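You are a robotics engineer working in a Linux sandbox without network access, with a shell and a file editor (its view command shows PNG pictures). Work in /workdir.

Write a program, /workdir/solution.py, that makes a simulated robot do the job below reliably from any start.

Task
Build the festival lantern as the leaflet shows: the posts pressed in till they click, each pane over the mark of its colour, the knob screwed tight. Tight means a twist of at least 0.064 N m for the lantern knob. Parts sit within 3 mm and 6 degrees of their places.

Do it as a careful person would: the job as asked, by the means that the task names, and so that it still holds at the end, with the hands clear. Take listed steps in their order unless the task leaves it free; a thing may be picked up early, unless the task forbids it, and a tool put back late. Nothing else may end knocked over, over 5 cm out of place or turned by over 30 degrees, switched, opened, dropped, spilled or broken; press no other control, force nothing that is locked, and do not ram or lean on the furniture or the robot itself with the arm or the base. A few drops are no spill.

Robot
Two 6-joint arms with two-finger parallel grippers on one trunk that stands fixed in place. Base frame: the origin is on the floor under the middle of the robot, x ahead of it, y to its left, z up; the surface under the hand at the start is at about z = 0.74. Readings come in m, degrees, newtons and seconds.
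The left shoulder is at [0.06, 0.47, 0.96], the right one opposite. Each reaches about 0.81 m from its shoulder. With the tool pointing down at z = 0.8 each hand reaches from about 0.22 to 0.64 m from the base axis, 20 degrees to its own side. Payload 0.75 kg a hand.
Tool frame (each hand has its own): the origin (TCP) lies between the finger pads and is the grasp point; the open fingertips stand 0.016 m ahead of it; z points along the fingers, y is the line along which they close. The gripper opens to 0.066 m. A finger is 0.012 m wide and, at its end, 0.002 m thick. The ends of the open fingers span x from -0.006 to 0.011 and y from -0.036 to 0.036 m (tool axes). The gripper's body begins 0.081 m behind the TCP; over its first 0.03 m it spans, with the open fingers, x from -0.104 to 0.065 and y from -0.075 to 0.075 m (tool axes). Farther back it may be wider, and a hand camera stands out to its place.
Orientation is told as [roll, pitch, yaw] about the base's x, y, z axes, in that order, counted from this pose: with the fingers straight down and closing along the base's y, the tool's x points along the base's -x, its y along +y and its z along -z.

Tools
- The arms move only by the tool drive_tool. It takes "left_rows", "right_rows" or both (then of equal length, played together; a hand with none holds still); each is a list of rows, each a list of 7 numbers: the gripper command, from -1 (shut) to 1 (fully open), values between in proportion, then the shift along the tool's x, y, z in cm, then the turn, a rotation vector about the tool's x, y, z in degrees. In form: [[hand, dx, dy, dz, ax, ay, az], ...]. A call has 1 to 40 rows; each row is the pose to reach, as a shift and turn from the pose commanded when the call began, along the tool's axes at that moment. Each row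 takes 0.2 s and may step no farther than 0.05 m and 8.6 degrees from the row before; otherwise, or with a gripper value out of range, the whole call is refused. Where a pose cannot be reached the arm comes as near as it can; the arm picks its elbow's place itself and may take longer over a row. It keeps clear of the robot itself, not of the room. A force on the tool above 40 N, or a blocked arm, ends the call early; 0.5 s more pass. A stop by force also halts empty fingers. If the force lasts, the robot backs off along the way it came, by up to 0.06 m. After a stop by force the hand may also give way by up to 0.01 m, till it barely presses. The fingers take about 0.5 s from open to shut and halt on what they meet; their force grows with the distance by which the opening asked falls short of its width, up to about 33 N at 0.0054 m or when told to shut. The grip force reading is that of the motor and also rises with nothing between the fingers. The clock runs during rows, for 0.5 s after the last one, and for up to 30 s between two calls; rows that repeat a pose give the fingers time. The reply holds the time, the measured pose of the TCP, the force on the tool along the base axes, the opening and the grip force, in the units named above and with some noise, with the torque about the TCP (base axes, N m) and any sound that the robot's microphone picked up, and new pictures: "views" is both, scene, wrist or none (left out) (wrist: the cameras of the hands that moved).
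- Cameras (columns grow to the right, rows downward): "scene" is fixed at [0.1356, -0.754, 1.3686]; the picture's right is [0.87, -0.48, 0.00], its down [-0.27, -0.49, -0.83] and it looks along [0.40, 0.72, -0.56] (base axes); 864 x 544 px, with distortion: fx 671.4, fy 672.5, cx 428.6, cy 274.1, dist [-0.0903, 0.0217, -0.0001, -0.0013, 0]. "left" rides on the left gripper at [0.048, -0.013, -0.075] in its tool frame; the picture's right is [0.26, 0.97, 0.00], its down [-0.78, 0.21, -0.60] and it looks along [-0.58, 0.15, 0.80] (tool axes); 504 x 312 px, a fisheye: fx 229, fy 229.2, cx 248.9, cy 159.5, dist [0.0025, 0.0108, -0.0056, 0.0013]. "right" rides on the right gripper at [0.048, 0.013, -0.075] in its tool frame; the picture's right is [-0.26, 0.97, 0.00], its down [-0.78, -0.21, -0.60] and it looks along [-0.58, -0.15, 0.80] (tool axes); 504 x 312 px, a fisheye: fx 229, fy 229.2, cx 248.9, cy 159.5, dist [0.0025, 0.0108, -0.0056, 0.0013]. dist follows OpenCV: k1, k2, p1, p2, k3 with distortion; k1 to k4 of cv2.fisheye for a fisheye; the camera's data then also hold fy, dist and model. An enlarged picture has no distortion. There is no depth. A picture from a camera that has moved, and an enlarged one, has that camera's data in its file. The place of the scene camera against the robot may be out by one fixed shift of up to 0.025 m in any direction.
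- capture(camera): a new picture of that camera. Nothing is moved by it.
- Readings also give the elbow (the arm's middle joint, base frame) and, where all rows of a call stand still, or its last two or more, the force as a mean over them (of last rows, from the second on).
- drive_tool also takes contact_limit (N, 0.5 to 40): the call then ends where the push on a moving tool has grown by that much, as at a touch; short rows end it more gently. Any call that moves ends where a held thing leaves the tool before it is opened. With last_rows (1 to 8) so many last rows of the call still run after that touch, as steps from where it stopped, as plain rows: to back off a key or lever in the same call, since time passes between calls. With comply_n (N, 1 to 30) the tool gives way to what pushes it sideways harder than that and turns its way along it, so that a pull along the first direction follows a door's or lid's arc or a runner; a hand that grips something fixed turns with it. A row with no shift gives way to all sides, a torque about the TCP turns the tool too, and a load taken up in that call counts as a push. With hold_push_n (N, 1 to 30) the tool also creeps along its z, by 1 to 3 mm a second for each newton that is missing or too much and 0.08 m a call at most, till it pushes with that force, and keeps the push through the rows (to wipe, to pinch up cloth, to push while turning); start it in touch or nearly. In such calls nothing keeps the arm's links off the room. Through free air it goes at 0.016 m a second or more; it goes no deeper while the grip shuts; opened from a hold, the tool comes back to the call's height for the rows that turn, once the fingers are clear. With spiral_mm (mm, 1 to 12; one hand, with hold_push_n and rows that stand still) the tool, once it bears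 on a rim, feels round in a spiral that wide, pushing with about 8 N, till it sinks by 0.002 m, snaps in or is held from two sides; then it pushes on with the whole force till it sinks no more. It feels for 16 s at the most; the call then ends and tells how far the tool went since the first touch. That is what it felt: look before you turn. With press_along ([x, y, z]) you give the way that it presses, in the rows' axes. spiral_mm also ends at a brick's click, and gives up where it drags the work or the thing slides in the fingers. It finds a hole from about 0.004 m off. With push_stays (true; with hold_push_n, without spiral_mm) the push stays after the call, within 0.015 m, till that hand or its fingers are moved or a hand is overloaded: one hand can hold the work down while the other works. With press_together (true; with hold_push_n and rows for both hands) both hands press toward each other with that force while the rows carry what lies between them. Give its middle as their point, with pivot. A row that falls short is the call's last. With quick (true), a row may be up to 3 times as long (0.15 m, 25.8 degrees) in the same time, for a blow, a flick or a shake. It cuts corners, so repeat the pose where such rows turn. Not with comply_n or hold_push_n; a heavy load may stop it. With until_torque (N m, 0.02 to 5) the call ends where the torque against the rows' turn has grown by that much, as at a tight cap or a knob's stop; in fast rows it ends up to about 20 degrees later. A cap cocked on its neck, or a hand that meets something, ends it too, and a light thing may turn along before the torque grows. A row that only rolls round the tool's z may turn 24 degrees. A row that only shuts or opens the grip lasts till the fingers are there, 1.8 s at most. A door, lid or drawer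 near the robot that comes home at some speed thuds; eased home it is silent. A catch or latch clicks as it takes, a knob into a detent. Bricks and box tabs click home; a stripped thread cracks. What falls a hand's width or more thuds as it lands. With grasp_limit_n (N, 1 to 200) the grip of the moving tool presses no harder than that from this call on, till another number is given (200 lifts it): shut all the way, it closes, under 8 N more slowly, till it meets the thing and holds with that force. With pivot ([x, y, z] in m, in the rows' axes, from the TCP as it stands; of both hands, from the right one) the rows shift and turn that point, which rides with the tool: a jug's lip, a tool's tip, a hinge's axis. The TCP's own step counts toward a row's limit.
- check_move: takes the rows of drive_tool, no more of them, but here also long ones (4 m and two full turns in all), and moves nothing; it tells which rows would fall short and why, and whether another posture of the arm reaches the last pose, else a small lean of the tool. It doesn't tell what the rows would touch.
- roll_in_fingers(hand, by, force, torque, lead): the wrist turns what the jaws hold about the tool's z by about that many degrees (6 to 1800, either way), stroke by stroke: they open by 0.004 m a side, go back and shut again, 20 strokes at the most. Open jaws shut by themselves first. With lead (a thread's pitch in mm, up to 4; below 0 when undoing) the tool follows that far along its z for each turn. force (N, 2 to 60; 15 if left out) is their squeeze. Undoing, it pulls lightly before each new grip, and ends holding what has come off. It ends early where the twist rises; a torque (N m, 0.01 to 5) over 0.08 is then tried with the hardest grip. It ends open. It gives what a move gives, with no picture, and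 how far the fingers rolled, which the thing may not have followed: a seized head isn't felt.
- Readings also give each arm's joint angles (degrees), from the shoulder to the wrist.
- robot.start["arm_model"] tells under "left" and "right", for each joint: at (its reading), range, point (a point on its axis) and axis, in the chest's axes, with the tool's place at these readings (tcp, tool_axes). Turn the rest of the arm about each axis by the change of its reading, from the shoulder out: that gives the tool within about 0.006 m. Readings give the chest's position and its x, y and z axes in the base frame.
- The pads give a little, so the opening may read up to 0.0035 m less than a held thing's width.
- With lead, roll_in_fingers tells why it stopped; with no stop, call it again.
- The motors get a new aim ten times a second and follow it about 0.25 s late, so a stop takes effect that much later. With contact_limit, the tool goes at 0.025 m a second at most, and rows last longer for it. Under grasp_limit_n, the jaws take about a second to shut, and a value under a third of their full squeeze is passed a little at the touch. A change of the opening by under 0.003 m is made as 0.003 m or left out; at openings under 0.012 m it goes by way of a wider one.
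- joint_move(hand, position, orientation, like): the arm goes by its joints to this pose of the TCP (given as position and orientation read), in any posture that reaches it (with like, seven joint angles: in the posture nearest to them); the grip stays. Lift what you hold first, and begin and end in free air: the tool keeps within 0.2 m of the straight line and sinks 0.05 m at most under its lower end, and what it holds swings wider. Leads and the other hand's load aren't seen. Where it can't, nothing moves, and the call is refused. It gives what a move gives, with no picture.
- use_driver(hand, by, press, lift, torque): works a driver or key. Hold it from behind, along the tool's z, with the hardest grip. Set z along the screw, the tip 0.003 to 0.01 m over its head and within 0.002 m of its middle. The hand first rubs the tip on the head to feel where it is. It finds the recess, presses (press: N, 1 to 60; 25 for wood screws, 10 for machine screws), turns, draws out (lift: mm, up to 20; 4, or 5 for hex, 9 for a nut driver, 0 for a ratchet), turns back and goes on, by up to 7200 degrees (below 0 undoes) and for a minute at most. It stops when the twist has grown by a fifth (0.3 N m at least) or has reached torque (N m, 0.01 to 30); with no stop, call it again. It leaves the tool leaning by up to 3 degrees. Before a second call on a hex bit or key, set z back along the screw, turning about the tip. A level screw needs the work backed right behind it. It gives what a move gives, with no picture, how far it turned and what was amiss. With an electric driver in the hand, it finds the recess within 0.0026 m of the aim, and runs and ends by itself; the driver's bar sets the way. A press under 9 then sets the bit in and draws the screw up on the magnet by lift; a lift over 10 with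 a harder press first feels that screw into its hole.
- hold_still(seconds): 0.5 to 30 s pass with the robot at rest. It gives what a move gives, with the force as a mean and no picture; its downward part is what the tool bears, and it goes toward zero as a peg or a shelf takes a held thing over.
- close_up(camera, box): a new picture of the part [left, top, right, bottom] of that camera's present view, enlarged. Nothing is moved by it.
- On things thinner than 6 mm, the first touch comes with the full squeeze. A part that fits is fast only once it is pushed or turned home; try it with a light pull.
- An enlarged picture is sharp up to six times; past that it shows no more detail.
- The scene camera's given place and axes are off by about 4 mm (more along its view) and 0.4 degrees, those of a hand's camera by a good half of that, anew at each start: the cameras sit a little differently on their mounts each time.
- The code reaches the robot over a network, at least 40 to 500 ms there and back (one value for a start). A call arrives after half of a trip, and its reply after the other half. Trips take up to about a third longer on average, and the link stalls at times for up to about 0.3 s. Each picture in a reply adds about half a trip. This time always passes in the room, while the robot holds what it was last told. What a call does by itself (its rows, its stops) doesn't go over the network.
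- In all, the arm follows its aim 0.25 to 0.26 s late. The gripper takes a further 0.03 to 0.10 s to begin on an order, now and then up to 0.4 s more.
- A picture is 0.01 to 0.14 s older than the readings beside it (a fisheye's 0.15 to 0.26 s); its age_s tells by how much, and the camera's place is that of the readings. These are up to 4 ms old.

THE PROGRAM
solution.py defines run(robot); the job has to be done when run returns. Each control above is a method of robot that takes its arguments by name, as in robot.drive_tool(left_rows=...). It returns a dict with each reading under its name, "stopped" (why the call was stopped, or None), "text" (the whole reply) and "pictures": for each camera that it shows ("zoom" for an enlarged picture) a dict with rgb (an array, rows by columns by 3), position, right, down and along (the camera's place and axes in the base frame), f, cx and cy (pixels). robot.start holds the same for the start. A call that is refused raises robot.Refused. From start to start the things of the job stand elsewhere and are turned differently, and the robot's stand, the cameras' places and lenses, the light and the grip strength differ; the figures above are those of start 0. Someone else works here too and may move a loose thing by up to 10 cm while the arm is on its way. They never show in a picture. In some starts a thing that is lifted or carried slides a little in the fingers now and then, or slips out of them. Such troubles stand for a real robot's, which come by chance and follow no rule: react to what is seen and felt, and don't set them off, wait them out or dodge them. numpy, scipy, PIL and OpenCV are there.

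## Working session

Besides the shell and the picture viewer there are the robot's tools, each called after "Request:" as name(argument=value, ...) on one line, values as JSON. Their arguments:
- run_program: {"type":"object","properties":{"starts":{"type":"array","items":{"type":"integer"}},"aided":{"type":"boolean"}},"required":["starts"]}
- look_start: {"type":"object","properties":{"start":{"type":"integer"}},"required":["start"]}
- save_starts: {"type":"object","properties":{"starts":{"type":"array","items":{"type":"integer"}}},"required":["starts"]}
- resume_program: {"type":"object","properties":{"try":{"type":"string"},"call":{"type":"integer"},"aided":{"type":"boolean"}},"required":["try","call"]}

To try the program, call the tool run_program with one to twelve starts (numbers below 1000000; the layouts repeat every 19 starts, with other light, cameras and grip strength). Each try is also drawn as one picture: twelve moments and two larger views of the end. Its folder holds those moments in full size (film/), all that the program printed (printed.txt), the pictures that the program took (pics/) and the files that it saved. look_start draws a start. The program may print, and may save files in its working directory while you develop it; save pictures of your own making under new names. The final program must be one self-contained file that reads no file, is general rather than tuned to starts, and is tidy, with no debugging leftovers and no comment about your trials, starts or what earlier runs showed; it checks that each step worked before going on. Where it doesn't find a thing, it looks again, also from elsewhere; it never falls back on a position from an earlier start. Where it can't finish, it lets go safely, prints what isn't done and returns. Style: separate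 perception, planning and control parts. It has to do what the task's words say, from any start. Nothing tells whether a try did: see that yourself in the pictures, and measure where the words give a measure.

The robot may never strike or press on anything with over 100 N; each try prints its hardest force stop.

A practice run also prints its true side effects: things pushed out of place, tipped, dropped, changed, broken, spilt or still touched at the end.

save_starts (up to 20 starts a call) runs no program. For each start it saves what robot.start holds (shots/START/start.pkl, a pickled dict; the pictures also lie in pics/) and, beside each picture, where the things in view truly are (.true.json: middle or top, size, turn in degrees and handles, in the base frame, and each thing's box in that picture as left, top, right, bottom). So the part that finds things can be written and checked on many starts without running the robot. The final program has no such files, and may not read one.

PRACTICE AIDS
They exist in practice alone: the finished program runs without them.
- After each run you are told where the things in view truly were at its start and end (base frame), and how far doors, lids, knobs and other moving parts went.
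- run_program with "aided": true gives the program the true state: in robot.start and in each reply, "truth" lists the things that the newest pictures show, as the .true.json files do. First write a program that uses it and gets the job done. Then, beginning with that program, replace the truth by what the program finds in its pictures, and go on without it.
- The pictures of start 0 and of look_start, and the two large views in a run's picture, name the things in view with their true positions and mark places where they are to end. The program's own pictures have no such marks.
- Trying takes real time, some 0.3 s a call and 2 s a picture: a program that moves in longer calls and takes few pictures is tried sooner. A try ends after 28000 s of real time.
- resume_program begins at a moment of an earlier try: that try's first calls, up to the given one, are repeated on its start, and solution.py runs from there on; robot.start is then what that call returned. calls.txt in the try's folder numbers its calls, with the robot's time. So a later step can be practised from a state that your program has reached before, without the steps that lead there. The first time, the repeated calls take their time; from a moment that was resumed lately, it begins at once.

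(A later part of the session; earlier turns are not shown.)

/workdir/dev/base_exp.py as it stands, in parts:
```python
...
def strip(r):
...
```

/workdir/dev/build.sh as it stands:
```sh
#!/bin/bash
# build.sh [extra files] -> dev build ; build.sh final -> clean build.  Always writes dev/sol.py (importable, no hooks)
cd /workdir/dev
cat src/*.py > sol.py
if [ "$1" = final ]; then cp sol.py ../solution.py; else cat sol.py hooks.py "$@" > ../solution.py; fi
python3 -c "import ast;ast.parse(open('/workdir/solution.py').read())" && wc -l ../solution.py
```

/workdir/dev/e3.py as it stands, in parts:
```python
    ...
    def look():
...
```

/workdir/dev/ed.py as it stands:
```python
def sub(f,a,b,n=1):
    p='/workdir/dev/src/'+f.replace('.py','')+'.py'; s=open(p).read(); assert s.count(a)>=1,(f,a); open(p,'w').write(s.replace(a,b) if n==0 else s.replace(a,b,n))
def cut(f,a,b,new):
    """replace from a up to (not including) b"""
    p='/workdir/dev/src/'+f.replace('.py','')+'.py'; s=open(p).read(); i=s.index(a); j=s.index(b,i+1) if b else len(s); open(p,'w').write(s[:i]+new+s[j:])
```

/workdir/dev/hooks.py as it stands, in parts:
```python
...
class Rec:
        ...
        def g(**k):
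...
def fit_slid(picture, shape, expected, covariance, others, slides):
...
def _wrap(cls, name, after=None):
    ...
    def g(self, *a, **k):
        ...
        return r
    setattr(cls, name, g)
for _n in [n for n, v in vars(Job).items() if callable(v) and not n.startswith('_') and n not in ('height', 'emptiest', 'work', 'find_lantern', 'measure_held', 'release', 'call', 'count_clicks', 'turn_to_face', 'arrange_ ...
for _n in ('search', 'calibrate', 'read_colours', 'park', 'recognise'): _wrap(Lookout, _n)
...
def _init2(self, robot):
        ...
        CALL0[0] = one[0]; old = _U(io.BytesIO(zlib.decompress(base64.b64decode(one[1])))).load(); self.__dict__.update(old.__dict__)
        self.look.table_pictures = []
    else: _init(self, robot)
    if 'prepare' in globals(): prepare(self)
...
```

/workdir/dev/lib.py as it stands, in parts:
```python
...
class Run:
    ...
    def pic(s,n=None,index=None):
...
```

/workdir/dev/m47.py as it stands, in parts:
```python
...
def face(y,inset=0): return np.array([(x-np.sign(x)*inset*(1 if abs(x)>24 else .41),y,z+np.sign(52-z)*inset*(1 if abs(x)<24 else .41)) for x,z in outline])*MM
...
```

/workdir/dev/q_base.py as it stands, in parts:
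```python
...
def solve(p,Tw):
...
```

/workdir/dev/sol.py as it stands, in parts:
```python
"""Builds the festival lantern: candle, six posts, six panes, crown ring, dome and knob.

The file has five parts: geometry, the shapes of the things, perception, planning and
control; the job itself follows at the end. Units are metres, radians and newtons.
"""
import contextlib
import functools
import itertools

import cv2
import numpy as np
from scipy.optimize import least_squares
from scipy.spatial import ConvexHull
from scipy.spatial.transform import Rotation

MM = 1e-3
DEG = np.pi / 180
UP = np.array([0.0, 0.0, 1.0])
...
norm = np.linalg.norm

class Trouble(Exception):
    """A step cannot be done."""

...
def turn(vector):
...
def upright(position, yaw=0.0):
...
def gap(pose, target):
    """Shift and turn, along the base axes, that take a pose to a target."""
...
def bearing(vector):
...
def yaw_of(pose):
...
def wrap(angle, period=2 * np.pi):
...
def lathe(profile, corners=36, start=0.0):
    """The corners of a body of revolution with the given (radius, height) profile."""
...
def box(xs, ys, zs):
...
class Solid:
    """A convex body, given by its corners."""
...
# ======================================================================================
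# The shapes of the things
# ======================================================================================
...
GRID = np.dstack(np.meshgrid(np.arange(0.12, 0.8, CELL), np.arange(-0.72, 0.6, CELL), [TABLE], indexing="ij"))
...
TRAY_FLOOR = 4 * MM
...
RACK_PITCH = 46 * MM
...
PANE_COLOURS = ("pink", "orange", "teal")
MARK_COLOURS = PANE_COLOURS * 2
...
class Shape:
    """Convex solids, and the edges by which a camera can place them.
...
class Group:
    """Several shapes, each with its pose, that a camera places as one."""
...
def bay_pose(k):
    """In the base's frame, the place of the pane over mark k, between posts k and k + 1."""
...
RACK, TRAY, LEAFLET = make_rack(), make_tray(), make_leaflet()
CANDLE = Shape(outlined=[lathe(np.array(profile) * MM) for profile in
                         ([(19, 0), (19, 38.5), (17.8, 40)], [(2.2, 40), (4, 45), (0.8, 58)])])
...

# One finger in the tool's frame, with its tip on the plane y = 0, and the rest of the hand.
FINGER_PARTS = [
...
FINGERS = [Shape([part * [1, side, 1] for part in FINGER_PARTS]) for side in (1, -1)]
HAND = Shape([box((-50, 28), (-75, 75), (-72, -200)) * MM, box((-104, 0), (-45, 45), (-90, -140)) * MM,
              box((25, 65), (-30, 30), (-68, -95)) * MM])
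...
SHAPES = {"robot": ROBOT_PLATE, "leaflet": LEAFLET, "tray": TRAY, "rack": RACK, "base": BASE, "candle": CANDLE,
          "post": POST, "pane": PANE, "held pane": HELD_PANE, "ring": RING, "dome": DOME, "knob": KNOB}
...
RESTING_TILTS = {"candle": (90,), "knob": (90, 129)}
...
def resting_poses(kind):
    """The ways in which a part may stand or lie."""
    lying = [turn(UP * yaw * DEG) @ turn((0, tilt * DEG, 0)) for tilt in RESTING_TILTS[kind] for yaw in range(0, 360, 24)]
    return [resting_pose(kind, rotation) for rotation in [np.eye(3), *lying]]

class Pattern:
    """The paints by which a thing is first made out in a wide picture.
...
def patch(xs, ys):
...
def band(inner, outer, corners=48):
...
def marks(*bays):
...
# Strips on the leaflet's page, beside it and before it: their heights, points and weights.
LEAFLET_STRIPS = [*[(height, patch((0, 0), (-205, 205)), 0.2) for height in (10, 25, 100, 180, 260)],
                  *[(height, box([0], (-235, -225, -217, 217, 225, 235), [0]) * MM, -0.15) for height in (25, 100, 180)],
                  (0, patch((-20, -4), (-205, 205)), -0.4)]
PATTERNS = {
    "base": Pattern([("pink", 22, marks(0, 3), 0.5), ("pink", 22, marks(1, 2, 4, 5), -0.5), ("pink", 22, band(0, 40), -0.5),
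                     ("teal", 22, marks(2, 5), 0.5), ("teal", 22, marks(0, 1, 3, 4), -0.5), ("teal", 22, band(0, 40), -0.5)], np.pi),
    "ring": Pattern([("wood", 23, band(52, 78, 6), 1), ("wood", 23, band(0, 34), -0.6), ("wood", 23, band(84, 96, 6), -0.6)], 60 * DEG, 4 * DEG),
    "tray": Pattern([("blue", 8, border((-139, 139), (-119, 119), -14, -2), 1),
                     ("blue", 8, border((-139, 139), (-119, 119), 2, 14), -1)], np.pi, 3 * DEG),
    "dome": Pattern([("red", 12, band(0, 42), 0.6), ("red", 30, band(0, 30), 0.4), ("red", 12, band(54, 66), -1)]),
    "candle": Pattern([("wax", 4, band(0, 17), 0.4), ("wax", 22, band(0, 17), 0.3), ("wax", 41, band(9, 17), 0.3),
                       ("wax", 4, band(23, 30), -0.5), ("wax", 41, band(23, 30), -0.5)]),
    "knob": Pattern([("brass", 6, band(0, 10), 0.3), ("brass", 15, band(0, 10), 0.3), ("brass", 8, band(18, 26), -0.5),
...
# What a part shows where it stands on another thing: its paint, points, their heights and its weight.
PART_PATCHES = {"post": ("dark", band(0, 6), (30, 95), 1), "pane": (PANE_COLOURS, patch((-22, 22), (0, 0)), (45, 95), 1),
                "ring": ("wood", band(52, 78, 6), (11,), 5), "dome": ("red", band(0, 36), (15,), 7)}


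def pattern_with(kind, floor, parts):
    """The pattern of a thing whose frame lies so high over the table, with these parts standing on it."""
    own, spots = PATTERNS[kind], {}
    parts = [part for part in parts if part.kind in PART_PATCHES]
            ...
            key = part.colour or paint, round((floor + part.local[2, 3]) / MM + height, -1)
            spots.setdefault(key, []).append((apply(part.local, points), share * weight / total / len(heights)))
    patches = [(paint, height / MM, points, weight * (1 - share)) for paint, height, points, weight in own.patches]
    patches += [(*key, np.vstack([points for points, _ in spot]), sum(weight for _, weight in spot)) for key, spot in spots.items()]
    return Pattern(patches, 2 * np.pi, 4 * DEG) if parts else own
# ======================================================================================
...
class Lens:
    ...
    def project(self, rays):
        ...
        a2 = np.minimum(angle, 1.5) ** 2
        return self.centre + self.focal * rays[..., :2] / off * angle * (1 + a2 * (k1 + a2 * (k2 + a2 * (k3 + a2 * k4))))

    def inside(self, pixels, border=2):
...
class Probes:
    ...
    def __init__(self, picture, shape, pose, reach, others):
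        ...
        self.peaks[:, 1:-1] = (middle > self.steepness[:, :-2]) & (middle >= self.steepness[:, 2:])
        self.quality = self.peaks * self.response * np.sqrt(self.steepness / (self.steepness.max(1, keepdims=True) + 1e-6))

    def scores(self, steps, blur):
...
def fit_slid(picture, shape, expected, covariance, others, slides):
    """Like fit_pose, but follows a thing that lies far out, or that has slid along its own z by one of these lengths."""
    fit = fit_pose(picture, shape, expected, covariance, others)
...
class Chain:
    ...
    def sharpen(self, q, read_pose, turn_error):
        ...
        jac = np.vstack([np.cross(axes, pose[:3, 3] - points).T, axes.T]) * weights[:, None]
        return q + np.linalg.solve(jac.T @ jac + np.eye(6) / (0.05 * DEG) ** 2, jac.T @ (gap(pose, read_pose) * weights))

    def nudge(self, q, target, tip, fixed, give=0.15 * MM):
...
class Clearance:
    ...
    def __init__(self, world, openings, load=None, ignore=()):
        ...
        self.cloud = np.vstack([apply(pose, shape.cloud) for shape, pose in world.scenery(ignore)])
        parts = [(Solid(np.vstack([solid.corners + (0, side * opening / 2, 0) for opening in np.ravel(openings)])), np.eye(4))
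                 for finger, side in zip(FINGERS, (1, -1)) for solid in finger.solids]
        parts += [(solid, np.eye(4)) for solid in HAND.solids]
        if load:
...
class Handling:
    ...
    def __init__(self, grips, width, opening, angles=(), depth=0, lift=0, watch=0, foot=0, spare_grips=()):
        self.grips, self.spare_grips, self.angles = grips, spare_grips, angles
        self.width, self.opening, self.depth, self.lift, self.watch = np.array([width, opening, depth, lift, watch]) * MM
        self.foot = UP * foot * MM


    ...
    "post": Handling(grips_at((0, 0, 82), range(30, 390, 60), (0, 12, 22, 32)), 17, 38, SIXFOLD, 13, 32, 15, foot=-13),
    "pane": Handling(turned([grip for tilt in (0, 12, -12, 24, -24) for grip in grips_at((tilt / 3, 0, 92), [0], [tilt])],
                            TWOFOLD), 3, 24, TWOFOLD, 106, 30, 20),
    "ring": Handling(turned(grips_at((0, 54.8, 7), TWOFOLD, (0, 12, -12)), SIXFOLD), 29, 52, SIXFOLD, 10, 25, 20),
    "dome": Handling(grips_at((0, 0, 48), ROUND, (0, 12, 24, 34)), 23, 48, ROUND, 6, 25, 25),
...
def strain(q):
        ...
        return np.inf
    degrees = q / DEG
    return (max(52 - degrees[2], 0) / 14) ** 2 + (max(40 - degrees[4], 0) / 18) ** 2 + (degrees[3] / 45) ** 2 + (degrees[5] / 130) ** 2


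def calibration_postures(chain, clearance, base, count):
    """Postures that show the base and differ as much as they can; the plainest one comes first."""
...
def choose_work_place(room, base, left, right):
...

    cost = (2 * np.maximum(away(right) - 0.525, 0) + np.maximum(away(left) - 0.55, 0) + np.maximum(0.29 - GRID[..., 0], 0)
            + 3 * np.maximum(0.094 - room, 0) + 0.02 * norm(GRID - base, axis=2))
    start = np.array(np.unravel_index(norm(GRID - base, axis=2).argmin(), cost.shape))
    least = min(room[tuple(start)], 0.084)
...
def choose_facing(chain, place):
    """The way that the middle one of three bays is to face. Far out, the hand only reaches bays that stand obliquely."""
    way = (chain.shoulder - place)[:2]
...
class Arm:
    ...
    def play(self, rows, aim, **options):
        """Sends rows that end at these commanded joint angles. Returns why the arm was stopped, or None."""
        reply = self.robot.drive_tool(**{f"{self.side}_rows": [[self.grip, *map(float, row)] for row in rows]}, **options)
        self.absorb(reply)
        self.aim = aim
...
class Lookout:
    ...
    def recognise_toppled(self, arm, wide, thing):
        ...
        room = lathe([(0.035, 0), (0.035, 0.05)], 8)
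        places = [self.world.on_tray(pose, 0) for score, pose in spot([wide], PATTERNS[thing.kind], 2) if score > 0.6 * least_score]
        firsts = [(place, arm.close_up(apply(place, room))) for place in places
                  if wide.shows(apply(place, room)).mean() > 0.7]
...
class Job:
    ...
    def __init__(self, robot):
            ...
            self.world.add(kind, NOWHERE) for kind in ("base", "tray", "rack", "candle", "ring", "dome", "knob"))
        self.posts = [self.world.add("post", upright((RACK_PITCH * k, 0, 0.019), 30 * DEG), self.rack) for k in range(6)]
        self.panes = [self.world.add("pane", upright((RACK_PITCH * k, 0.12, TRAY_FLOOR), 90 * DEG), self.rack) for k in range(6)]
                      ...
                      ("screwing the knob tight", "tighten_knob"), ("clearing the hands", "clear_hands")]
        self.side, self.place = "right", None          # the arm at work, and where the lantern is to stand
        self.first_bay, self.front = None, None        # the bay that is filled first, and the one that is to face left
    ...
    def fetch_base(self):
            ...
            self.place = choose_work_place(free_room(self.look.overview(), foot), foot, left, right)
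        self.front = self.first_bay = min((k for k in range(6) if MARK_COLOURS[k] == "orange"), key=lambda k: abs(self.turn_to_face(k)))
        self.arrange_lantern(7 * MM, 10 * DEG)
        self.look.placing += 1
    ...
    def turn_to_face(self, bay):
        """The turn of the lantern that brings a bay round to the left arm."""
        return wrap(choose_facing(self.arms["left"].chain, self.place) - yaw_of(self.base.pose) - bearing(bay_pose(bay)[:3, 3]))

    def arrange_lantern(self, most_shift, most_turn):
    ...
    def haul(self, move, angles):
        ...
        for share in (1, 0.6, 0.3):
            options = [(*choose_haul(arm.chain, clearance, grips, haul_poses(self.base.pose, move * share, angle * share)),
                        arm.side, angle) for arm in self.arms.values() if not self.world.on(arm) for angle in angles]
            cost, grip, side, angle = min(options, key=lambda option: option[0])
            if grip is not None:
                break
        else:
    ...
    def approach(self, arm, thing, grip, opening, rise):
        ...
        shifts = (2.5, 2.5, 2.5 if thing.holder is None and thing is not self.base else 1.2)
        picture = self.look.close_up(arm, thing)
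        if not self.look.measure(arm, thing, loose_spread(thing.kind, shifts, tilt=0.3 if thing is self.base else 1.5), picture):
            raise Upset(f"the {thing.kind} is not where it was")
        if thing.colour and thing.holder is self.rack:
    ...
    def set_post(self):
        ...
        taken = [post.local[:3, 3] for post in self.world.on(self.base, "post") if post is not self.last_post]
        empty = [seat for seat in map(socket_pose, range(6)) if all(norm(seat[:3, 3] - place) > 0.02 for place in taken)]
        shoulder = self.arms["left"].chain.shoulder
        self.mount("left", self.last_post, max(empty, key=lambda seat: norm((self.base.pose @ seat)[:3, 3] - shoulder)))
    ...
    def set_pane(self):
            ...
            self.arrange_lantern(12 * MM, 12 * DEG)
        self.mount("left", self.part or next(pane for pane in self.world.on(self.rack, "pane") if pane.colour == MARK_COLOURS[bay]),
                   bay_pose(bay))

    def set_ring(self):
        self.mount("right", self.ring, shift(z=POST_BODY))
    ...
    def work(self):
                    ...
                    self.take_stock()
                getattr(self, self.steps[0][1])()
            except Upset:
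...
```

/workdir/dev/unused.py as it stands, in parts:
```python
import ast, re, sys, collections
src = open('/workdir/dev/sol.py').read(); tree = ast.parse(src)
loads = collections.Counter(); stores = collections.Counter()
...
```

```bash
cd /workdir/dev && cat > /tmp/e2.py <<'EOF'
import sys; sys.path.insert(0, '/workdir/dev')
from ed import *
cut('a_geometry', '"""Builds the festival', 'import contextlib', '''"""Builds the festival lantern: candle, six posts, six panes, crown ring, dome and knob.

The parts of this file:
  Geometry     poses and convex solids
  Shapes       models of the things and of the hand
  Perception   finding things in the pictures of the hand cameras and fitting their poses
  Planning     kinematics, the known world, free routes and the choice of grips
  Control      driving an arm with soft joints
  Looking      moving the cameras about to keep the known world up to date
  The job      the steps of the leaflet, their checks, and what is done after a setback

Units are metres, radians and newtons.
"""
''')
sub('a_geometry', 'class Trouble(Exception)', 'class Trouble(Exception)')
sub('b_shapes', '# The shapes of the things', '# Shapes')
cut('b_shapes', 'CANDLE = Shape(', '# One finger in the tool', '''CANDLE = Shape(outlined=[lathe(np.array([(19, 0), (19, 38.5), (17.8, 40)]) * MM),
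                         lathe(np.array([(2.2, 40), (4, 45), (0.8, 58)]) * MM)])
KNOB = Shape(outlined=[lathe(np.array([(12, 0), (12, 14.5), (11, 16), (4.6, 20.5)]) * MM),
                       lathe(np.array([(4.6, 20.5), (3.3, 25.5), (0.3, 28)]) * MM)], step=1.5 * MM)

''')
sub('b_shapes', '''turn((0, tilt * DEG, 0)) for tilt in RESTING_TILTS[kind] for yaw in range(0, 360, 24)]''', '''turn((0, tilt * DEG, 0))
             for tilt in RESTING_TILTS[kind] for yaw in range(0, 360, 24)]''')
cut('b_shapes', 'LEAFLET_STRIPS = [', '    "tray": Pattern(', '''LEAFLET_STRIPS = [
    *[(height, patch((0, 0), (-205, 205)), 0.2) for height in (10, 25, 100, 180, 260)],
    *[(height, box([0], (-235, -225, -217, 217, 225, 235), [0]) * MM, -0.15) for height in (25, 100, 180)],
    (0, patch((-20, -4), (-205, 205)), -0.4),
]
PATTERNS = {
    "base": Pattern([("pink", 22, marks(0, 3), 0.5), ("pink", 22, marks(1, 2, 4, 5), -0.5),
                     ("teal", 22, marks(2, 5), 0.5), ("teal", 22, marks(0, 1, 3, 4), -0.5),
                     ("pink", 22, band(0, 40), -0.5), ("teal", 22, band(0, 40), -0.5)], np.pi),
    "ring": Pattern([("wood", 23, band(52, 78, 6), 1), ("wood", 23, band(0, 34), -0.6),
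                     ("wood", 23, band(84, 96, 6), -0.6)], 60 * DEG, 4 * DEG),
''')
cut('b_shapes', 'PART_PATCHES = {', 'def pattern_with', '''PART_PATCHES = {
    "post": ("dark", band(0, 6), (30, 95), 1), "pane": (PANE_COLOURS, patch((-22, 22), (0, 0)), (45, 95), 1),
    "ring": ("wood", band(52, 78, 6), (11,), 5), "dome": ("red", band(0, 36), (15,), 7),
}


''')
sub('b_shapes', 'own, spots = PATTERNS[kind], {}', 'own, layers = PATTERNS[kind], {}')
sub('b_shapes', 'spots.setdefault(', 'layers.setdefault(')
sub('b_shapes', '''    patches += [(*key, np.vstack([points for points, _ in spot]), sum(weight for _, weight in spot)) for key, spot in spots.items()]
''', '''    patches += [(*key, np.vstack([points for points, _ in layer]), sum(weight for _, weight in layer))
                for key, layer in layers.items()]
''')
sub('c_vision', '''        return self.centre + self.focal * rays[..., :2] / off * angle * (1 + a2 * (k1 + a2 * (k2 + a2 * (k3 + a2 * k4))))
''', '''        radius = angle * (1 + a2 * (k1 + a2 * (k2 + a2 * (k3 + a2 * k4))))
        return self.centre + self.focal * rays[..., :2] / off * radius
''')
sub('c_vision', '''        self.quality = self.peaks * self.response * np.sqrt(self.steepness / (self.steepness.max(1, keepdims=True) + 1e-6))
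''', '''        steepest = self.steepness.max(1, keepdims=True) + 1e-6
        self.quality = self.peaks * self.response * np.sqrt(self.steepness / steepest)
''')
sub('c_vision', 'Like fit_pose, but follows a thing that lies far out, or that has slid along its own z by one of these lengths.', 'Like fit_pose, but follows a thing that lies far out or has slid along its own z by one of these lengths.')
sub('d_chain', '''        return q + np.linalg.solve(jac.T @ jac + np.eye(6) / (0.05 * DEG) ** 2, jac.T @ (gap(pose, read_pose) * weights))
''', '''        error = gap(pose, read_pose) * weights
        return q + np.linalg.solve(jac.T @ jac + np.eye(6) / (0.05 * DEG) ** 2, jac.T @ error)
''')
cut('e_world', '        parts = [(Solid(np.vstack([solid.corners + (0, side', '        parts += [(solid, np.eye(4)) for solid in HAND', '''        halves = np.ravel(openings) / 2
        parts = [(Solid(np.vstack([solid.corners + (0, side * half, 0) for half in halves])), np.eye(4))
                 for finger, side in zip(FINGERS, (1, -1)) for solid in finger.solids]
''')
sub('e_world', '''        self.width, self.opening, self.depth, self.lift, self.watch = np.array([width, opening, depth, lift, watch]) * MM
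        self.foot = UP * foot * MM
''', '''        self.width, self.opening, self.depth = width * MM, opening * MM, depth * MM
        self.lift, self.watch, self.foot = lift * MM, watch * MM, UP * foot * MM
''')
cut('e_world', '    "pane": Handling(', '    "ring": Handling(', '''    "pane": Handling(turned([grips_at((tilt / 3, 0, 92), [0], [tilt])[0] for tilt in (0, 12, -12, 24, -24)], TWOFOLD),
                     3, 24, TWOFOLD, 106, 30, 20),
''')
cut('e_world', '    degrees = q / DEG\n', 'def calibration_postures', '''    elbow, forearm, wrist, roll = q[2:] / DEG
    return (max(52 - elbow, 0) / 14) ** 2 + (max(40 - wrist, 0) / 18) ** 2 + (forearm / 45) ** 2 + (roll / 130) ** 2


''')
cut('e_world', '    cost = (2 * np.maximum(away(right)', '    start = np.array(np.unravel', '''    cost = (2 * np.maximum(away(right) - 0.525, 0) + np.maximum(away(left) - 0.55, 0)
            + np.maximum(0.29 - GRID[..., 0], 0) + 3 * np.maximum(0.094 - room, 0) + 0.02 * norm(GRID - base, axis=2))
''')
sub('e_world', 'The way that the middle one of three bays is to face. Far out, the hand only reaches bays that stand obliquely.', 'The way that the middle one of three bays is to face. Far out, the hand only reaches oblique bays.')
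sub('f_arm', '''        reply = self.robot.drive_tool(**{f"{self.side}_rows": [[self.grip, *map(float, row)] for row in rows]}, **options)
''', '''        rows = [[self.grip, *map(float, row)] for row in rows]
        reply = self.robot.drive_tool(**{f"{self.side}_rows": rows}, **options)
''')
sub('g_look', '''spot([wide], PATTERNS[thing.kind], 2) if score > 0.6 * least_score]''', '''spot([wide], PATTERNS[thing.kind], 2)
                  if score > 0.6 * least_score]''')
cut('h_job', '        self.posts = [self.world.add(', '        self.side, self.place = "right"', '''        for kind, y, z, yaw in (("post", 0, 0.019, 30 * DEG), ("pane", 0.12, TRAY_FLOOR, 90 * DEG)):
            for k in range(6):
                self.world.add(kind, upright((RACK_PITCH * k, y, z), yaw), self.rack)
        self.steps = [
            ("looking over the table", self.survey),
            ("drawing the base near", self.fetch_base),
            ("the candle", self.set_candle),
            *[("a post", self.set_post), ("pressing a post in", self.press_post)] * 6,
            *[("a pane", self.set_pane)] * 6,
            ("the ring", self.set_ring),
            ("the dome", self.set_dome),
            ("the knob", self.set_knob),
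            ("screwing the knob tight", self.tighten_knob),
            ("clearing the hands", self.clear_hands),
        ]
''')
sub('h_job', 'getattr(self, self.steps[0][1])()', 'self.steps[0][1]()')
sub('h_job', '''        self.front = self.first_bay = min((k for k in range(6) if MARK_COLOURS[k] == "orange"), key=lambda k: abs(self.turn_to_face(k)))
''', '''        orange = [bay for bay, colour in enumerate(MARK_COLOURS) if colour == "orange"]
        self.front = self.first_bay = min(orange, key=lambda bay: abs(self.turn_to_face(bay)))
''')
sub('h_job', '''        return wrap(choose_facing(self.arms["left"].chain, self.place) - yaw_of(self.base.pose) - bearing(bay_pose(bay)[:3, 3]))
''', '''        facing = choose_facing(self.arms["left"].chain, self.place)
        return wrap(facing - yaw_of(self.base.pose) - bearing(bay_pose(bay)[:3, 3]))
''')
cut('h_job', '            options = [(*choose_haul(', '            if grip is not None:\n                break', '''            ways = {angle: haul_poses(self.base.pose, move * share, angle * share) for angle in angles}
            options = [(*choose_haul(arm.chain, clearance, grips, ways[angle]), arm.side, angle)
                       for arm in self.arms.values() if not self.world.on(arm) for angle in angles]
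            _, grip, side, angle = min(options, key=lambda option: option[0])
''')
sub('h_job', '''        picture = self.look.close_up(arm, thing)
        if not self.look.measure(arm, thing, loose_spread(thing.kind, shifts, tilt=0.3 if thing is self.base else 1.5), picture):
''', '''        spread = loose_spread(thing.kind, shifts, tilt=0.3 if thing is self.base else 1.5)
        picture = self.look.close_up(arm, thing)
        if not self.look.measure(arm, thing, spread, picture):
''')
sub('h_job', '''        empty = [seat for seat in map(socket_pose, range(6)) if all(norm(seat[:3, 3] - place) > 0.02 for place in taken)]
''', '''        empty = [seat for seat in map(socket_pose, range(6)) if all(norm(seat[:3, 3] - at) > 0.02 for at in taken)]
''')
cut('h_job', '        self.mount("left", self.part or next(', '    def set_ring', '''        fitting = (pane for pane in self.world.on(self.rack, "pane") if pane.colour == MARK_COLOURS[bay])
        self.mount("left", self.part or next(fitting), bay_pose(bay))

''')
s = open('/workdir/dev/hooks.py').read()
s = s.replace("    setattr(cls, name, g)\n", "    g.__name__ = name; setattr(cls, name, g)\n")
s = s.replace("        self.look.table_pictures = []\n", "        self.look.table_pictures = []; self.steps = [(a, getattr(self, getattr(b, '__name__', b))) for a, b in self.steps]\n")
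open('/workdir/dev/hooks.py', 'w').write(s)
EOF
grep -n "self.posts\|self.panes\|job.posts\|job.panes" src/*.py hooks.py | cut -c1-90; python3 /tmp/e2.py; cat src/*.py > sol.py; cat src_036/*.py > sol_old.py; python3 unused.py; grep -n '.\{121,\}' sol.py
python3 - <<'EOF'
import re
s=open('/workdir/dev/sol.py').read()
for m in re.finditer(r'[^\n](\n+)(?=(?:def |class |# =====+\n# ))',s):
    if len(m.group(1))!=3: print(s[:m.end()].count('\n')+1,len(m.group(1)))
print('4+ blank', [s[:m.end()].count('\n') for m in re.finditer(r'\n{4,}',s)], 'trail', len(re.findall(r' +\n',s)), repr(s[-30:]))
EOF
cat > /tmp/cmp.py <<'EOF'
import sys; sys.path.insert(0,'/workdir/dev')
from lib import *
import sol, sol_old
r=Run('035_start165'); worst=0
for f in r.fits[::9]:
    p=r.pic(index=f['index'][0]); out=[]
    for M in (sol,sol_old):
        out.append(M.fit_slid(p,M.Group([(M.SHAPES[k],T) for k,T in f['members']]),f['expected'],f['cov'],[(M.SHAPES[k],T) for k,T in f['others'] if k],[0.003]))
    worst=max(worst,np.abs(out[0].pose-out[1].pose).max(),abs(out[0].share-out[1].share))
print(len(r.fits[::9]),worst)
for k in sol.HANDLING: assert np.allclose(sol.HANDLING[k].grips, sol_old.HANDLING[k].grips) and sol.HANDLING[k].watch==sol_old.HANDLING[k].watch
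for k in sol.SHAPES: assert np.allclose(sol.SHAPES[k].corners, sol_old.SHAPES[k].corners)
EOF
python3 /tmp/cmp.py && ./build.sh
```

```text
src/h_job.py:29:        self.posts = [self.world.add("post", upright((RACK_PITCH * k, 0, 0
src/h_job.py:30:        self.panes = [self.world.add("pane", upright((RACK_PITCH * k, 0.12
never read: ['run']
44 2
492 1
1373 2
1625 4
4+ blank [1624] trail 0 'uilt and its knob is tight.")\n'
22 0
2542 ../solution.py
```

```bash
cd /workdir/dev && python3 - <<'EOF'
import glob
fs=sorted(glob.glob('src/*.py'))
for f in fs:
    s=open(f).read().strip('\n'); open(f,'w').write(s+('\n' if f==fs[-1] else '\n\n\n'))
EOF
./build.sh
```

```text
2544 ../solution.py
```

Request:
run_program(starts=[178,179,180,181,182,183,184,185])

```text
start 178: the program ran to its end; ended at 1333 s after 705 calls; force stops 0; side effects: none; picture: runs/037_start178/film.png
truly, at the start (base frame, m): lantern base middle [0.289, -0.085, 0.751], turned -21.0 degrees; electric candle middle [0.54, -0.349, 0.769], turned -47.0 degrees; pink lantern pane middle [0.363, 0.277, 0.796], turned -92.0 degrees; orange lantern pane middle [0.225, 0.282, 0.796], turned -92.0 degrees; teal lantern pane middle [0.409, 0.275, 0.796], turned -92.0 degrees; pink lantern pane middle [0.455, 0.273, 0.796], turned -92.0 degrees; orange lantern pane middle [0.317, 0.278, 0.796], turned -92.0 degrees; teal lantern pane middle [0.271, 0.28, 0.796], turned -92.0 degrees; lantern crown ring middle [0.262, -0.34, 0.757], turned -90.0 degrees; lantern dome middle [0.398, -0.34, 0.776], turned -90.0 degrees; lantern post middle [0.22, 0.162, 0.81], turned -92.0 degrees; lantern post middle [0.266, 0.16, 0.81], turned -92.0 degrees; lantern post middle [0.312, 0.158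, 0.81], turned -92.0 degrees; lantern post middle [0.358, 0.157, 0.81], turned -92.0 degrees; lantern post middle [0.404, 0.155, 0.81], turned -92.0 degrees; lantern post middle [0.45, 0.153, 0.81], turned -92.0 degrees
truly, at the end (base frame, m): lantern base middle [0.289, -0.036, 0.751], turned -159.0 degrees; pink lantern pane middle [0.255, -0.077, 0.814], turned 142.0 degrees; orange lantern pane middle [0.308, -0.086, 0.814], turned -159.0 degrees; teal lantern pane middle [0.236, -0.028, 0.814], turned -99.0 degrees; pink lantern pane middle [0.321, 0.006, 0.814], turned -39.0 degrees; orange lantern pane middle [0.268, 0.015, 0.814], turned 21.0 degrees; teal lantern pane middle [0.342, -0.044, 0.814], turned 81.0 degrees; lantern crown ring middle [0.288, -0.036, 0.873], turned -39.0 degrees; lantern dome middle [0.286, -0.036, 0.904], turned 158.0 degrees; lantern post middle [0.24, 0.003, 0.813], turned 21.0 degrees; lantern post middle [0.298, 0.026, 0.813], turned 21.0 degrees; lantern post middle [0.231, -0.058, 0.813], turned 20.0 degrees; lantern post middle [0.346, -0.013, 0.813], turned 21.0 degrees; lantern post middle [0.279, -0.097, 0.813], turned 20.0 degrees; lantern post middle [0.337, -0.074, 0.813], turned 82.0 degrees; lantern knob middle [0.286, -0.036, 0.938], turned 67.0 degrees
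The lantern is built and its knob is tight.
left to do 0 []
real 1830 s pics 170 cpu 89

start 179: the program ran to its end; ended at 1123 s after 713 calls; force stops 0; side effects: none; picture: runs/037_start179/film.png
truly, at the start (base frame, m): lantern base middle [0.404, 0.092, 0.751], turned 29.0 degrees; electric candle middle [0.666, -0.153, 0.769], turned -180.0 degrees; pink lantern pane middle [0.45, 0.417, 0.796], turned -89.0 degrees; orange lantern pane middle [0.312, 0.414, 0.796], turned -89.0 degrees; teal lantern pane middle [0.496, 0.417, 0.796], turned -89.0 degrees; pink lantern pane middle [0.542, 0.418, 0.796], turned -89.0 degrees; orange lantern pane middle [0.404, 0.416, 0.796], turned -89.0 degrees; teal lantern pane middle [0.358, 0.415, 0.796], turned -89.0 degrees; lantern crown ring middle [0.362, -0.19, 0.757], turned -90.0 degrees; lantern dome middle [0.376, -0.371, 0.772], turned -39.0 degrees; lantern post middle [0.314, 0.294, 0.81], turned -89.0 degrees; lantern post middle [0.36, 0.295, 0.81], turned -89.0 degrees; lantern post middle [0.406, 0.296, 0.81], turned -89.0 degrees; lantern post middle [0.452, 0.297, 0.81], turned -89.0 degrees; lantern post middle [0.498, 0.297, 0.81], turned -89.0 degrees; lantern post middle [0.544, 0.298, 0.81], turned -89.0 degrees
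truly, at the end (base frame, m): lantern base middle [0.296, 0.021, 0.751], turned -157.0 degrees; electric candle middle [0.296, 0.022, 0.783], turned 123.0 degrees; pink lantern pane middle [0.264, -0.022, 0.814], turned 144.0 degrees; orange lantern pane middle [0.317, -0.028, 0.814], turned -157.0 degrees; teal lantern pane middle [0.243, 0.028, 0.814], turned -97.0 degrees; pink lantern pane middle [0.328, 0.065, 0.814], turned -37.0 degrees; orange lantern pane middle [0.274, 0.071, 0.814], turned 23.0 degrees; teal lantern pane middle [0.349, 0.014, 0.814], turned 83.0 degrees; lantern crown ring middle [0.296, 0.021, 0.873], turned -37.0 degrees; lantern dome middle [0.294, 0.02, 0.904], turned -26.0 degrees; lantern post middle [0.246, 0.059, 0.813], turned 23.0 degrees; lantern post middle [0.303, 0.083, 0.813], turned 23.0 degrees; lantern post middle [0.239, -0.003, 0.813], turned 22.0 degrees; lantern post middle [0.353, 0.046, 0.813], turned 22.0 degrees; lantern post middle [0.288, -0.04, 0.813], turned 23.0 degrees; lantern post middle [0.345, -0.016, 0.813], turned 23.0 degrees
The lantern is built and its knob is tight.
left to do 0 []
real 1546 s pics 169 cpu 85

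start 180: the program ran to its end; ended at 1189 s after 667 calls; force stops 0; side effects: none; picture: runs/037_start180/film.png
truly, at the start (base frame, m): lantern base middle [0.282, -0.071, 0.751], turned 20.0 degrees; electric candle middle [0.483, -0.266, 0.769], turned 124.0 degrees; pink lantern pane middle [0.361, 0.22, 0.796], turned -92.0 degrees; orange lantern pane middle [0.223, 0.225, 0.796], turned -92.0 degrees; teal lantern pane middle [0.407, 0.218, 0.796], turned -92.0 degrees; pink lantern pane middle [0.453, 0.216, 0.796], turned -92.0 degrees; orange lantern pane middle [0.315, 0.222, 0.796], turned -92.0 degrees; teal lantern pane middle [0.269, 0.224, 0.796], turned -92.0 degrees; lantern crown ring middle [0.262, -0.39, 0.757], turned -90.0 degrees; lantern dome middle [0.398, -0.39, 0.776], turned -90.0 degrees; lantern post middle [0.218, 0.105, 0.81], turned -92.0 degrees; lantern post middle [0.264, 0.104, 0.81], turned -92.0 degrees; lantern post middle [0.31, 0.102, 0.81], turned -92.0 degrees; lantern post middle [0.356, 0.1, 0.81], turned -92.0 degrees; lantern post middle [0.402, 0.098, 0.81], turned -92.0 degrees; lantern post middle [0.448, 0.096, 0.81], turned -92.0 degrees
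truly, at the end (base frame, m): lantern base middle [0.291, -0.041, 0.751], turned -162.0 degrees; electric candle middle [0.291, -0.041, 0.783], turned -18.0 degrees; pink lantern pane middle [0.255, -0.081, 0.814], turned 138.0 degrees; orange lantern pane middle [0.308, -0.092, 0.814], turned -161.0 degrees; teal lantern pane middle [0.239, -0.03, 0.814], turned -102.0 degrees; pink lantern pane middle [0.327, -0.001, 0.814], turned -41.0 degrees; orange lantern pane middle [0.274, 0.01, 0.814], turned 18.0 degrees; teal lantern pane middle [0.344, -0.052, 0.814], turned 79.0 degrees; lantern crown ring middle [0.291, -0.042, 0.873], turned -42.0 degrees; lantern dome middle [0.29, -0.043, 0.904], turned -74.0 degrees; lantern post middle [0.245, 0.0, 0.813], turned 18.0 degrees; lantern post middle [0.304, 0.02, 0.813], turned 18.0 degrees; lantern post middle [0.232, -0.061, 0.813], turned 18.0 degrees; lantern post middle [0.279, -0.102, 0.813], turned 18.0 degrees; lantern post middle [0.337, -0.082, 0.813], turned 80.0 degrees; lantern knob middle [0.29, -0.043, 0.938], turned 44.0 degrees
The lantern is built and its knob is tight.
left to do 0 []
real 1632 s pics 157 cpu 83

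start 181: the program ran to its end; ended at 1093 s after 664 calls; force stops 0; side effects: none; picture: runs/037_start181/film.png
truly, at the start (base frame, m): lantern base middle [0.301, -0.003, 0.751], turned -170.0 degrees; electric candle middle [0.536, -0.252, 0.769], turned 10.0 degrees; pink lantern pane middle [0.404, 0.312, 0.796], turned -92.0 degrees; orange lantern pane middle [0.266, 0.317, 0.796], turned -92.0 degrees; teal lantern pane middle [0.45, 0.31, 0.796], turned -92.0 degrees; pink lantern pane middle [0.495, 0.308, 0.796], turned -92.0 degrees; orange lantern pane middle [0.358, 0.314, 0.796], turned -92.0 degrees; teal lantern pane middle [0.312, 0.315, 0.796], turned -92.0 degrees; lantern crown ring middle [0.312, -0.29, 0.757], turned -90.0 degrees; lantern dome middle [0.456, -0.365, 0.777], turned 155.0 degrees; lantern post middle [0.261, 0.197, 0.81], turned -92.0 degrees; lantern post middle [0.307, 0.195, 0.81], turned -92.0 degrees; lantern post middle [0.353, 0.194, 0.81], turned -92.0 degrees; lantern post middle [0.399, 0.192, 0.81], turned -92.0 degrees; lantern post middle [0.445, 0.19, 0.81], turned -92.0 degrees; lantern post middle [0.491, 0.188, 0.81], turned -92.0 degrees
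truly, at the end (base frame, m): lantern base middle [0.302, -0.009, 0.751], turned 24.0 degrees; pink lantern pane middle [0.27, -0.053, 0.814], turned 144.0 degrees; orange lantern pane middle [0.323, -0.059, 0.814], turned -157.0 degrees; teal lantern pane middle [0.248, -0.003, 0.814], turned -97.0 degrees; pink lantern pane middle [0.334, 0.033, 0.814], turned -36.0 degrees; orange lantern pane middle [0.281, 0.039, 0.814], turned 24.0 degrees; teal lantern pane middle [0.355, -0.016, 0.814], turned 83.0 degrees; lantern crown ring middle [0.302, -0.01, 0.873], turned -36.0 degrees; lantern dome middle [0.301, -0.012, 0.904], turned -162.0 degrees; lantern post middle [0.252, 0.027, 0.813], turned 23.0 degrees; lantern post middle [0.309, 0.052, 0.813], turned 23.0 degrees; lantern post middle [0.245, -0.034, 0.813], turned 24.0 degrees; lantern post middle [0.359, 0.015, 0.813], turned 23.0 degrees; lantern post middle [0.295, -0.071, 0.813], turned 24.0 degrees; lantern post middle [0.352, -0.046, 0.813], turned 83.0 degrees; lantern knob middle [0.301, -0.012, 0.938], turned -33.0 degrees
The lantern is built and its knob is tight.
left to do 0 []
real 1547 s pics 159 cpu 87

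start 182: the program ran to its end; ended at 1131 s after 707 calls; force stops 0; side effects: none; picture: runs/037_start182/film.png
truly, at the start (base frame, m): lantern base middle [0.378, -0.059, 0.751], turned -171.0 degrees; electric candle middle [0.455, -0.252, 0.773], turned -90.0 degrees; pink lantern pane middle [0.386, 0.272, 0.796], turned -82.0 degrees; orange lantern pane middle [0.25, 0.253, 0.796], turned -82.0 degrees; teal lantern pane middle [0.432, 0.278, 0.796], turned -82.0 degrees; pink lantern pane middle [0.478, 0.284, 0.796], turned -82.0 degrees; orange lantern pane middle [0.341, 0.265, 0.796], turned -82.0 degrees; teal lantern pane middle [0.295, 0.259, 0.796], turned -82.0 degrees; lantern crown ring middle [0.312, -0.34, 0.757], turned -90.0 degrees; lantern dome middle [0.448, -0.34, 0.776], turned -90.0 degrees; lantern post middle [0.266, 0.134, 0.81], turned -82.0 degrees; lantern post middle [0.311, 0.14, 0.81], turned -82.0 degrees; lantern post middle [0.357, 0.147, 0.81], turned -82.0 degrees; lantern post middle [0.402, 0.153, 0.81], turned -82.0 degrees; lantern post middle [0.448, 0.159, 0.81], turned -82.0 degrees; lantern post middle [0.494, 0.165, 0.81], turned -82.0 degrees
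truly, at the end (base frame, m): lantern base middle [0.317, -0.013, 0.751], turned 25.0 degrees; electric candle middle [0.317, -0.013, 0.783], turned 94.0 degrees; pink lantern pane middle [0.286, -0.057, 0.814], turned 145.0 degrees; orange lantern pane middle [0.34, -0.061, 0.814], turned 25.0 degrees; teal lantern pane middle [0.264, -0.007, 0.814], turned -95.0 degrees; pink lantern pane middle [0.348, 0.032, 0.814], turned -35.0 degrees; orange lantern pane middle [0.295, 0.037, 0.814], turned 25.0 degrees; teal lantern pane middle [0.371, -0.017, 0.814], turned 86.0 degrees; lantern crown ring middle [0.317, -0.013, 0.873], turned -35.0 degrees; lantern dome middle [0.316, -0.014, 0.904], turned -86.0 degrees; lantern post middle [0.267, 0.023, 0.813], turned 25.0 degrees; lantern post middle [0.323, 0.049, 0.813], turned 25.0 degrees; lantern post middle [0.261, -0.039, 0.813], turned 25.0 degrees; lantern post middle [0.374, 0.013, 0.813], turned 25.0 degrees; lantern post middle [0.312, -0.074, 0.813], turned 23.0 degrees; lantern post middle [0.368, -0.048, 0.813], turned 84.0 degrees
The lantern is built and its knob is tight.
left to do 0 ['552:stopped in row 6 (right hand): the held thing left the tool; the commanded pose is now the measured one']
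real 1595 s pics 170 cpu 91

start 183: the program ran to its end; ended at 1111 s after 677 calls; force stops 0; side effects: none; picture: runs/037_start183/film.png
truly, at the start (base frame, m): lantern base middle [0.454, -0.102, 0.751], turned -122.0 degrees; electric candle middle [0.678, -0.467, 0.769], turned 171.0 degrees; pink lantern pane middle [0.512, 0.212, 0.796], turned -90.0 degrees; orange lantern pane middle [0.374, 0.213, 0.796], turned -90.0 degrees; teal lantern pane middle [0.558, 0.212, 0.796], turned -90.0 degrees; pink lantern pane middle [0.604, 0.212, 0.796], turned -90.0 degrees; orange lantern pane middle [0.466, 0.213, 0.796], turned -90.0 degrees; teal lantern pane middle [0.42, 0.213, 0.796], turned -90.0 degrees; lantern crown ring middle [0.412, -0.39, 0.757], turned -90.0 degrees; lantern dome middle [0.548, -0.39, 0.776], turned -90.0 degrees; lantern post middle [0.373, 0.093, 0.81], turned -90.0 degrees; lantern post middle [0.419, 0.093, 0.81], turned -90.0 degrees; lantern post middle [0.465, 0.093, 0.81], turned -90.0 degrees; lantern post middle [0.511, 0.092, 0.81], turned -90.0 degrees; lantern post middle [0.557, 0.092, 0.81], turned -90.0 degrees; lantern post middle [0.603, 0.092, 0.81], turned -90.0 degrees
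truly, at the end (base frame, m): lantern base middle [0.34, -0.044, 0.751], turned 62.0 degrees; pink lantern pane middle [0.342, -0.097, 0.814], turned -178.0 degrees; orange lantern pane middle [0.388, -0.068, 0.814], turned 63.0 degrees; teal lantern pane middle [0.294, -0.072, 0.814], turned -58.0 degrees; pink lantern pane middle [0.338, 0.01, 0.814], turned 2.0 degrees; orange lantern pane middle [0.292, -0.018, 0.814], turned -118.0 degrees; teal lantern pane middle [0.385, -0.015, 0.814], turned 122.0 degrees; lantern crown ring middle [0.339, -0.044, 0.873], turned -58.0 degrees; lantern dome middle [0.338, -0.044, 0.904], turned -52.0 degrees; lantern post middle [0.278, -0.046, 0.813], turned 63.0 degrees; lantern post middle [0.368, 0.011, 0.813], turned 63.0 degrees; lantern post middle [0.311, -0.099, 0.813], turned 62.0 degrees; lantern post middle [0.402, -0.041, 0.813], turned 61.0 degrees; lantern post middle [0.373, -0.096, 0.813], turned 63.0 degrees; lantern knob middle [0.338, -0.044, 0.938], turned -84.0 degrees; blue roof tray middle [0.465, -0.39, 0.746], turned -90.0 degrees
The lantern is built and its knob is tight.
left to do 0 []
real 1547 s pics 162 cpu 87

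start 184: the program ran to its end; ended at 1144 s after 701 calls; force stops 0; side effects: none; picture: runs/037_start184/film.png
truly, at the start (base frame, m): lantern base middle [0.363, -0.008, 0.751], turned 40.0 degrees; electric candle middle [0.583, -0.184, 0.769], turned -52.0 degrees; pink lantern pane middle [0.464, 0.306, 0.796], turned -88.0 degrees; orange lantern pane middle [0.326, 0.3, 0.796], turned -88.0 degrees; teal lantern pane middle [0.509, 0.307, 0.796], turned -88.0 degrees; pink lantern pane middle [0.555, 0.309, 0.796], turned -88.0 degrees; orange lantern pane middle [0.418, 0.304, 0.796], turned -88.0 degrees; teal lantern pane middle [0.372, 0.302, 0.796], turned -88.0 degrees; lantern crown ring middle [0.362, -0.29, 0.757], turned -90.0 degrees; lantern dome middle [0.505, -0.304, 0.776], turned 168.0 degrees; lantern post middle [0.33, 0.18, 0.81], turned -88.0 degrees; lantern post middle [0.376, 0.182, 0.81], turned -88.0 degrees; lantern post middle [0.422, 0.184, 0.81], turned -88.0 degrees; lantern post middle [0.468, 0.186, 0.81], turned -88.0 degrees; lantern post middle [0.514, 0.187, 0.81], turned -88.0 degrees; lantern post middle [0.56, 0.189, 0.81], turned -88.0 degrees
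truly, at the end (base frame, m): lantern base middle [0.318, -0.01, 0.751], turned -156.0 degrees; pink lantern pane middle [0.286, -0.053, 0.814], turned 143.0 degrees; orange lantern pane middle [0.339, -0.059, 0.814], turned 24.0 degrees; teal lantern pane middle [0.264, -0.004, 0.814], turned -96.0 degrees; pink lantern pane middle [0.349, 0.034, 0.814], turned -36.0 degrees; orange lantern pane middle [0.296, 0.039, 0.814], turned 24.0 degrees; teal lantern pane middle [0.371, -0.015, 0.814], turned 84.0 degrees; lantern crown ring middle [0.317, -0.01, 0.873], turned -36.0 degrees; lantern dome middle [0.316, -0.011, 0.904], turned 82.0 degrees; lantern post middle [0.324, 0.052, 0.813], turned 24.0 degrees; lantern post middle [0.268, 0.027, 0.813], turned 23.0 degrees; lantern post middle [0.374, 0.016, 0.813], turned 24.0 degrees; lantern post middle [0.261, -0.035, 0.813], turned 23.0 degrees; lantern post middle [0.368, -0.046, 0.813], turned 23.0 degrees; lantern post middle [0.311, -0.071, 0.813], turned 84.0 degrees; lantern knob middle [0.316, -0.011, 0.938], turned -108.0 degrees
The lantern is built and its knob is tight.
left to do 0 []
real 1644 s pics 169 cpu 91

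start 185: the program ran to its end; ended at 1387 s after 713 calls; force stops 0; side effects: none; picture: runs/037_start185/film.png
truly, at the start (base frame, m): lantern base middle [0.425, -0.002, 0.751], turned 30.0 degrees; electric candle middle [0.686, -0.346, 0.769], turned 154.0 degrees; pink lantern pane middle [0.462, 0.315, 0.796], turned -99.0 degrees; orange lantern pane middle [0.325, 0.336, 0.796], turned -99.0 degrees; teal lantern pane middle [0.507, 0.308, 0.796], turned -99.0 degrees; pink lantern pane middle [0.553, 0.301, 0.796], turned -99.0 degrees; orange lantern pane middle [0.416, 0.322, 0.796], turned -99.0 degrees; teal lantern pane middle [0.371, 0.329, 0.796], turned -99.0 degrees; lantern crown ring middle [0.362, -0.29, 0.757], turned -90.0 degrees; lantern dome middle [0.498, -0.29, 0.776], turned -90.0 degrees; lantern post middle [0.307, 0.217, 0.81], turned -99.0 degrees; lantern post middle [0.353, 0.21, 0.81], turned -99.0 degrees; lantern post middle [0.398, 0.203, 0.81], turned -99.0 degrees; lantern post middle [0.444, 0.196, 0.81], turned -99.0 degrees; lantern post middle [0.489, 0.189, 0.81], turned -99.0 degrees; lantern post middle [0.535, 0.183, 0.81], turned -99.0 degrees
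truly, at the end (base frame, m): lantern base middle [0.311, -0.012, 0.751], turned -155.0 degrees; pink lantern pane middle [0.279, -0.056, 0.814], turned 144.0 degrees; orange lantern pane middle [0.333, -0.061, 0.814], turned -155.0 degrees; teal lantern pane middle [0.257, -0.007, 0.814], turned -95.0 degrees; pink lantern pane middle [0.341, 0.031, 0.814], turned -35.0 degrees; orange lantern pane middle [0.288, 0.037, 0.814], turned 25.0 degrees; teal lantern pane middle [0.364, -0.018, 0.814], turned 86.0 degrees; lantern crown ring middle [0.311, -0.013, 0.873], turned -35.0 degrees; lantern dome middle [0.31, -0.013, 0.904], turned -68.0 degrees; lantern post middle [0.26, 0.023, 0.813], turned 25.0 degrees; lantern post middle [0.316, 0.049, 0.813], turned 25.0 degrees; lantern post middle [0.254, -0.038, 0.813], turned 24.0 degrees; lantern post middle [0.367, 0.014, 0.813], turned 25.0 degrees; lantern post middle [0.305, -0.074, 0.813], turned 25.0 degrees; lantern post middle [0.361, -0.048, 0.813], turned 24.0 degrees; lantern knob middle [0.31, -0.013, 0.938], turned -176.0 degrees
The lantern is built and its knob is tight.
left to do 0 ['72:the candle is not where it was']
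real 1803 s pics 184 cpu 94
```

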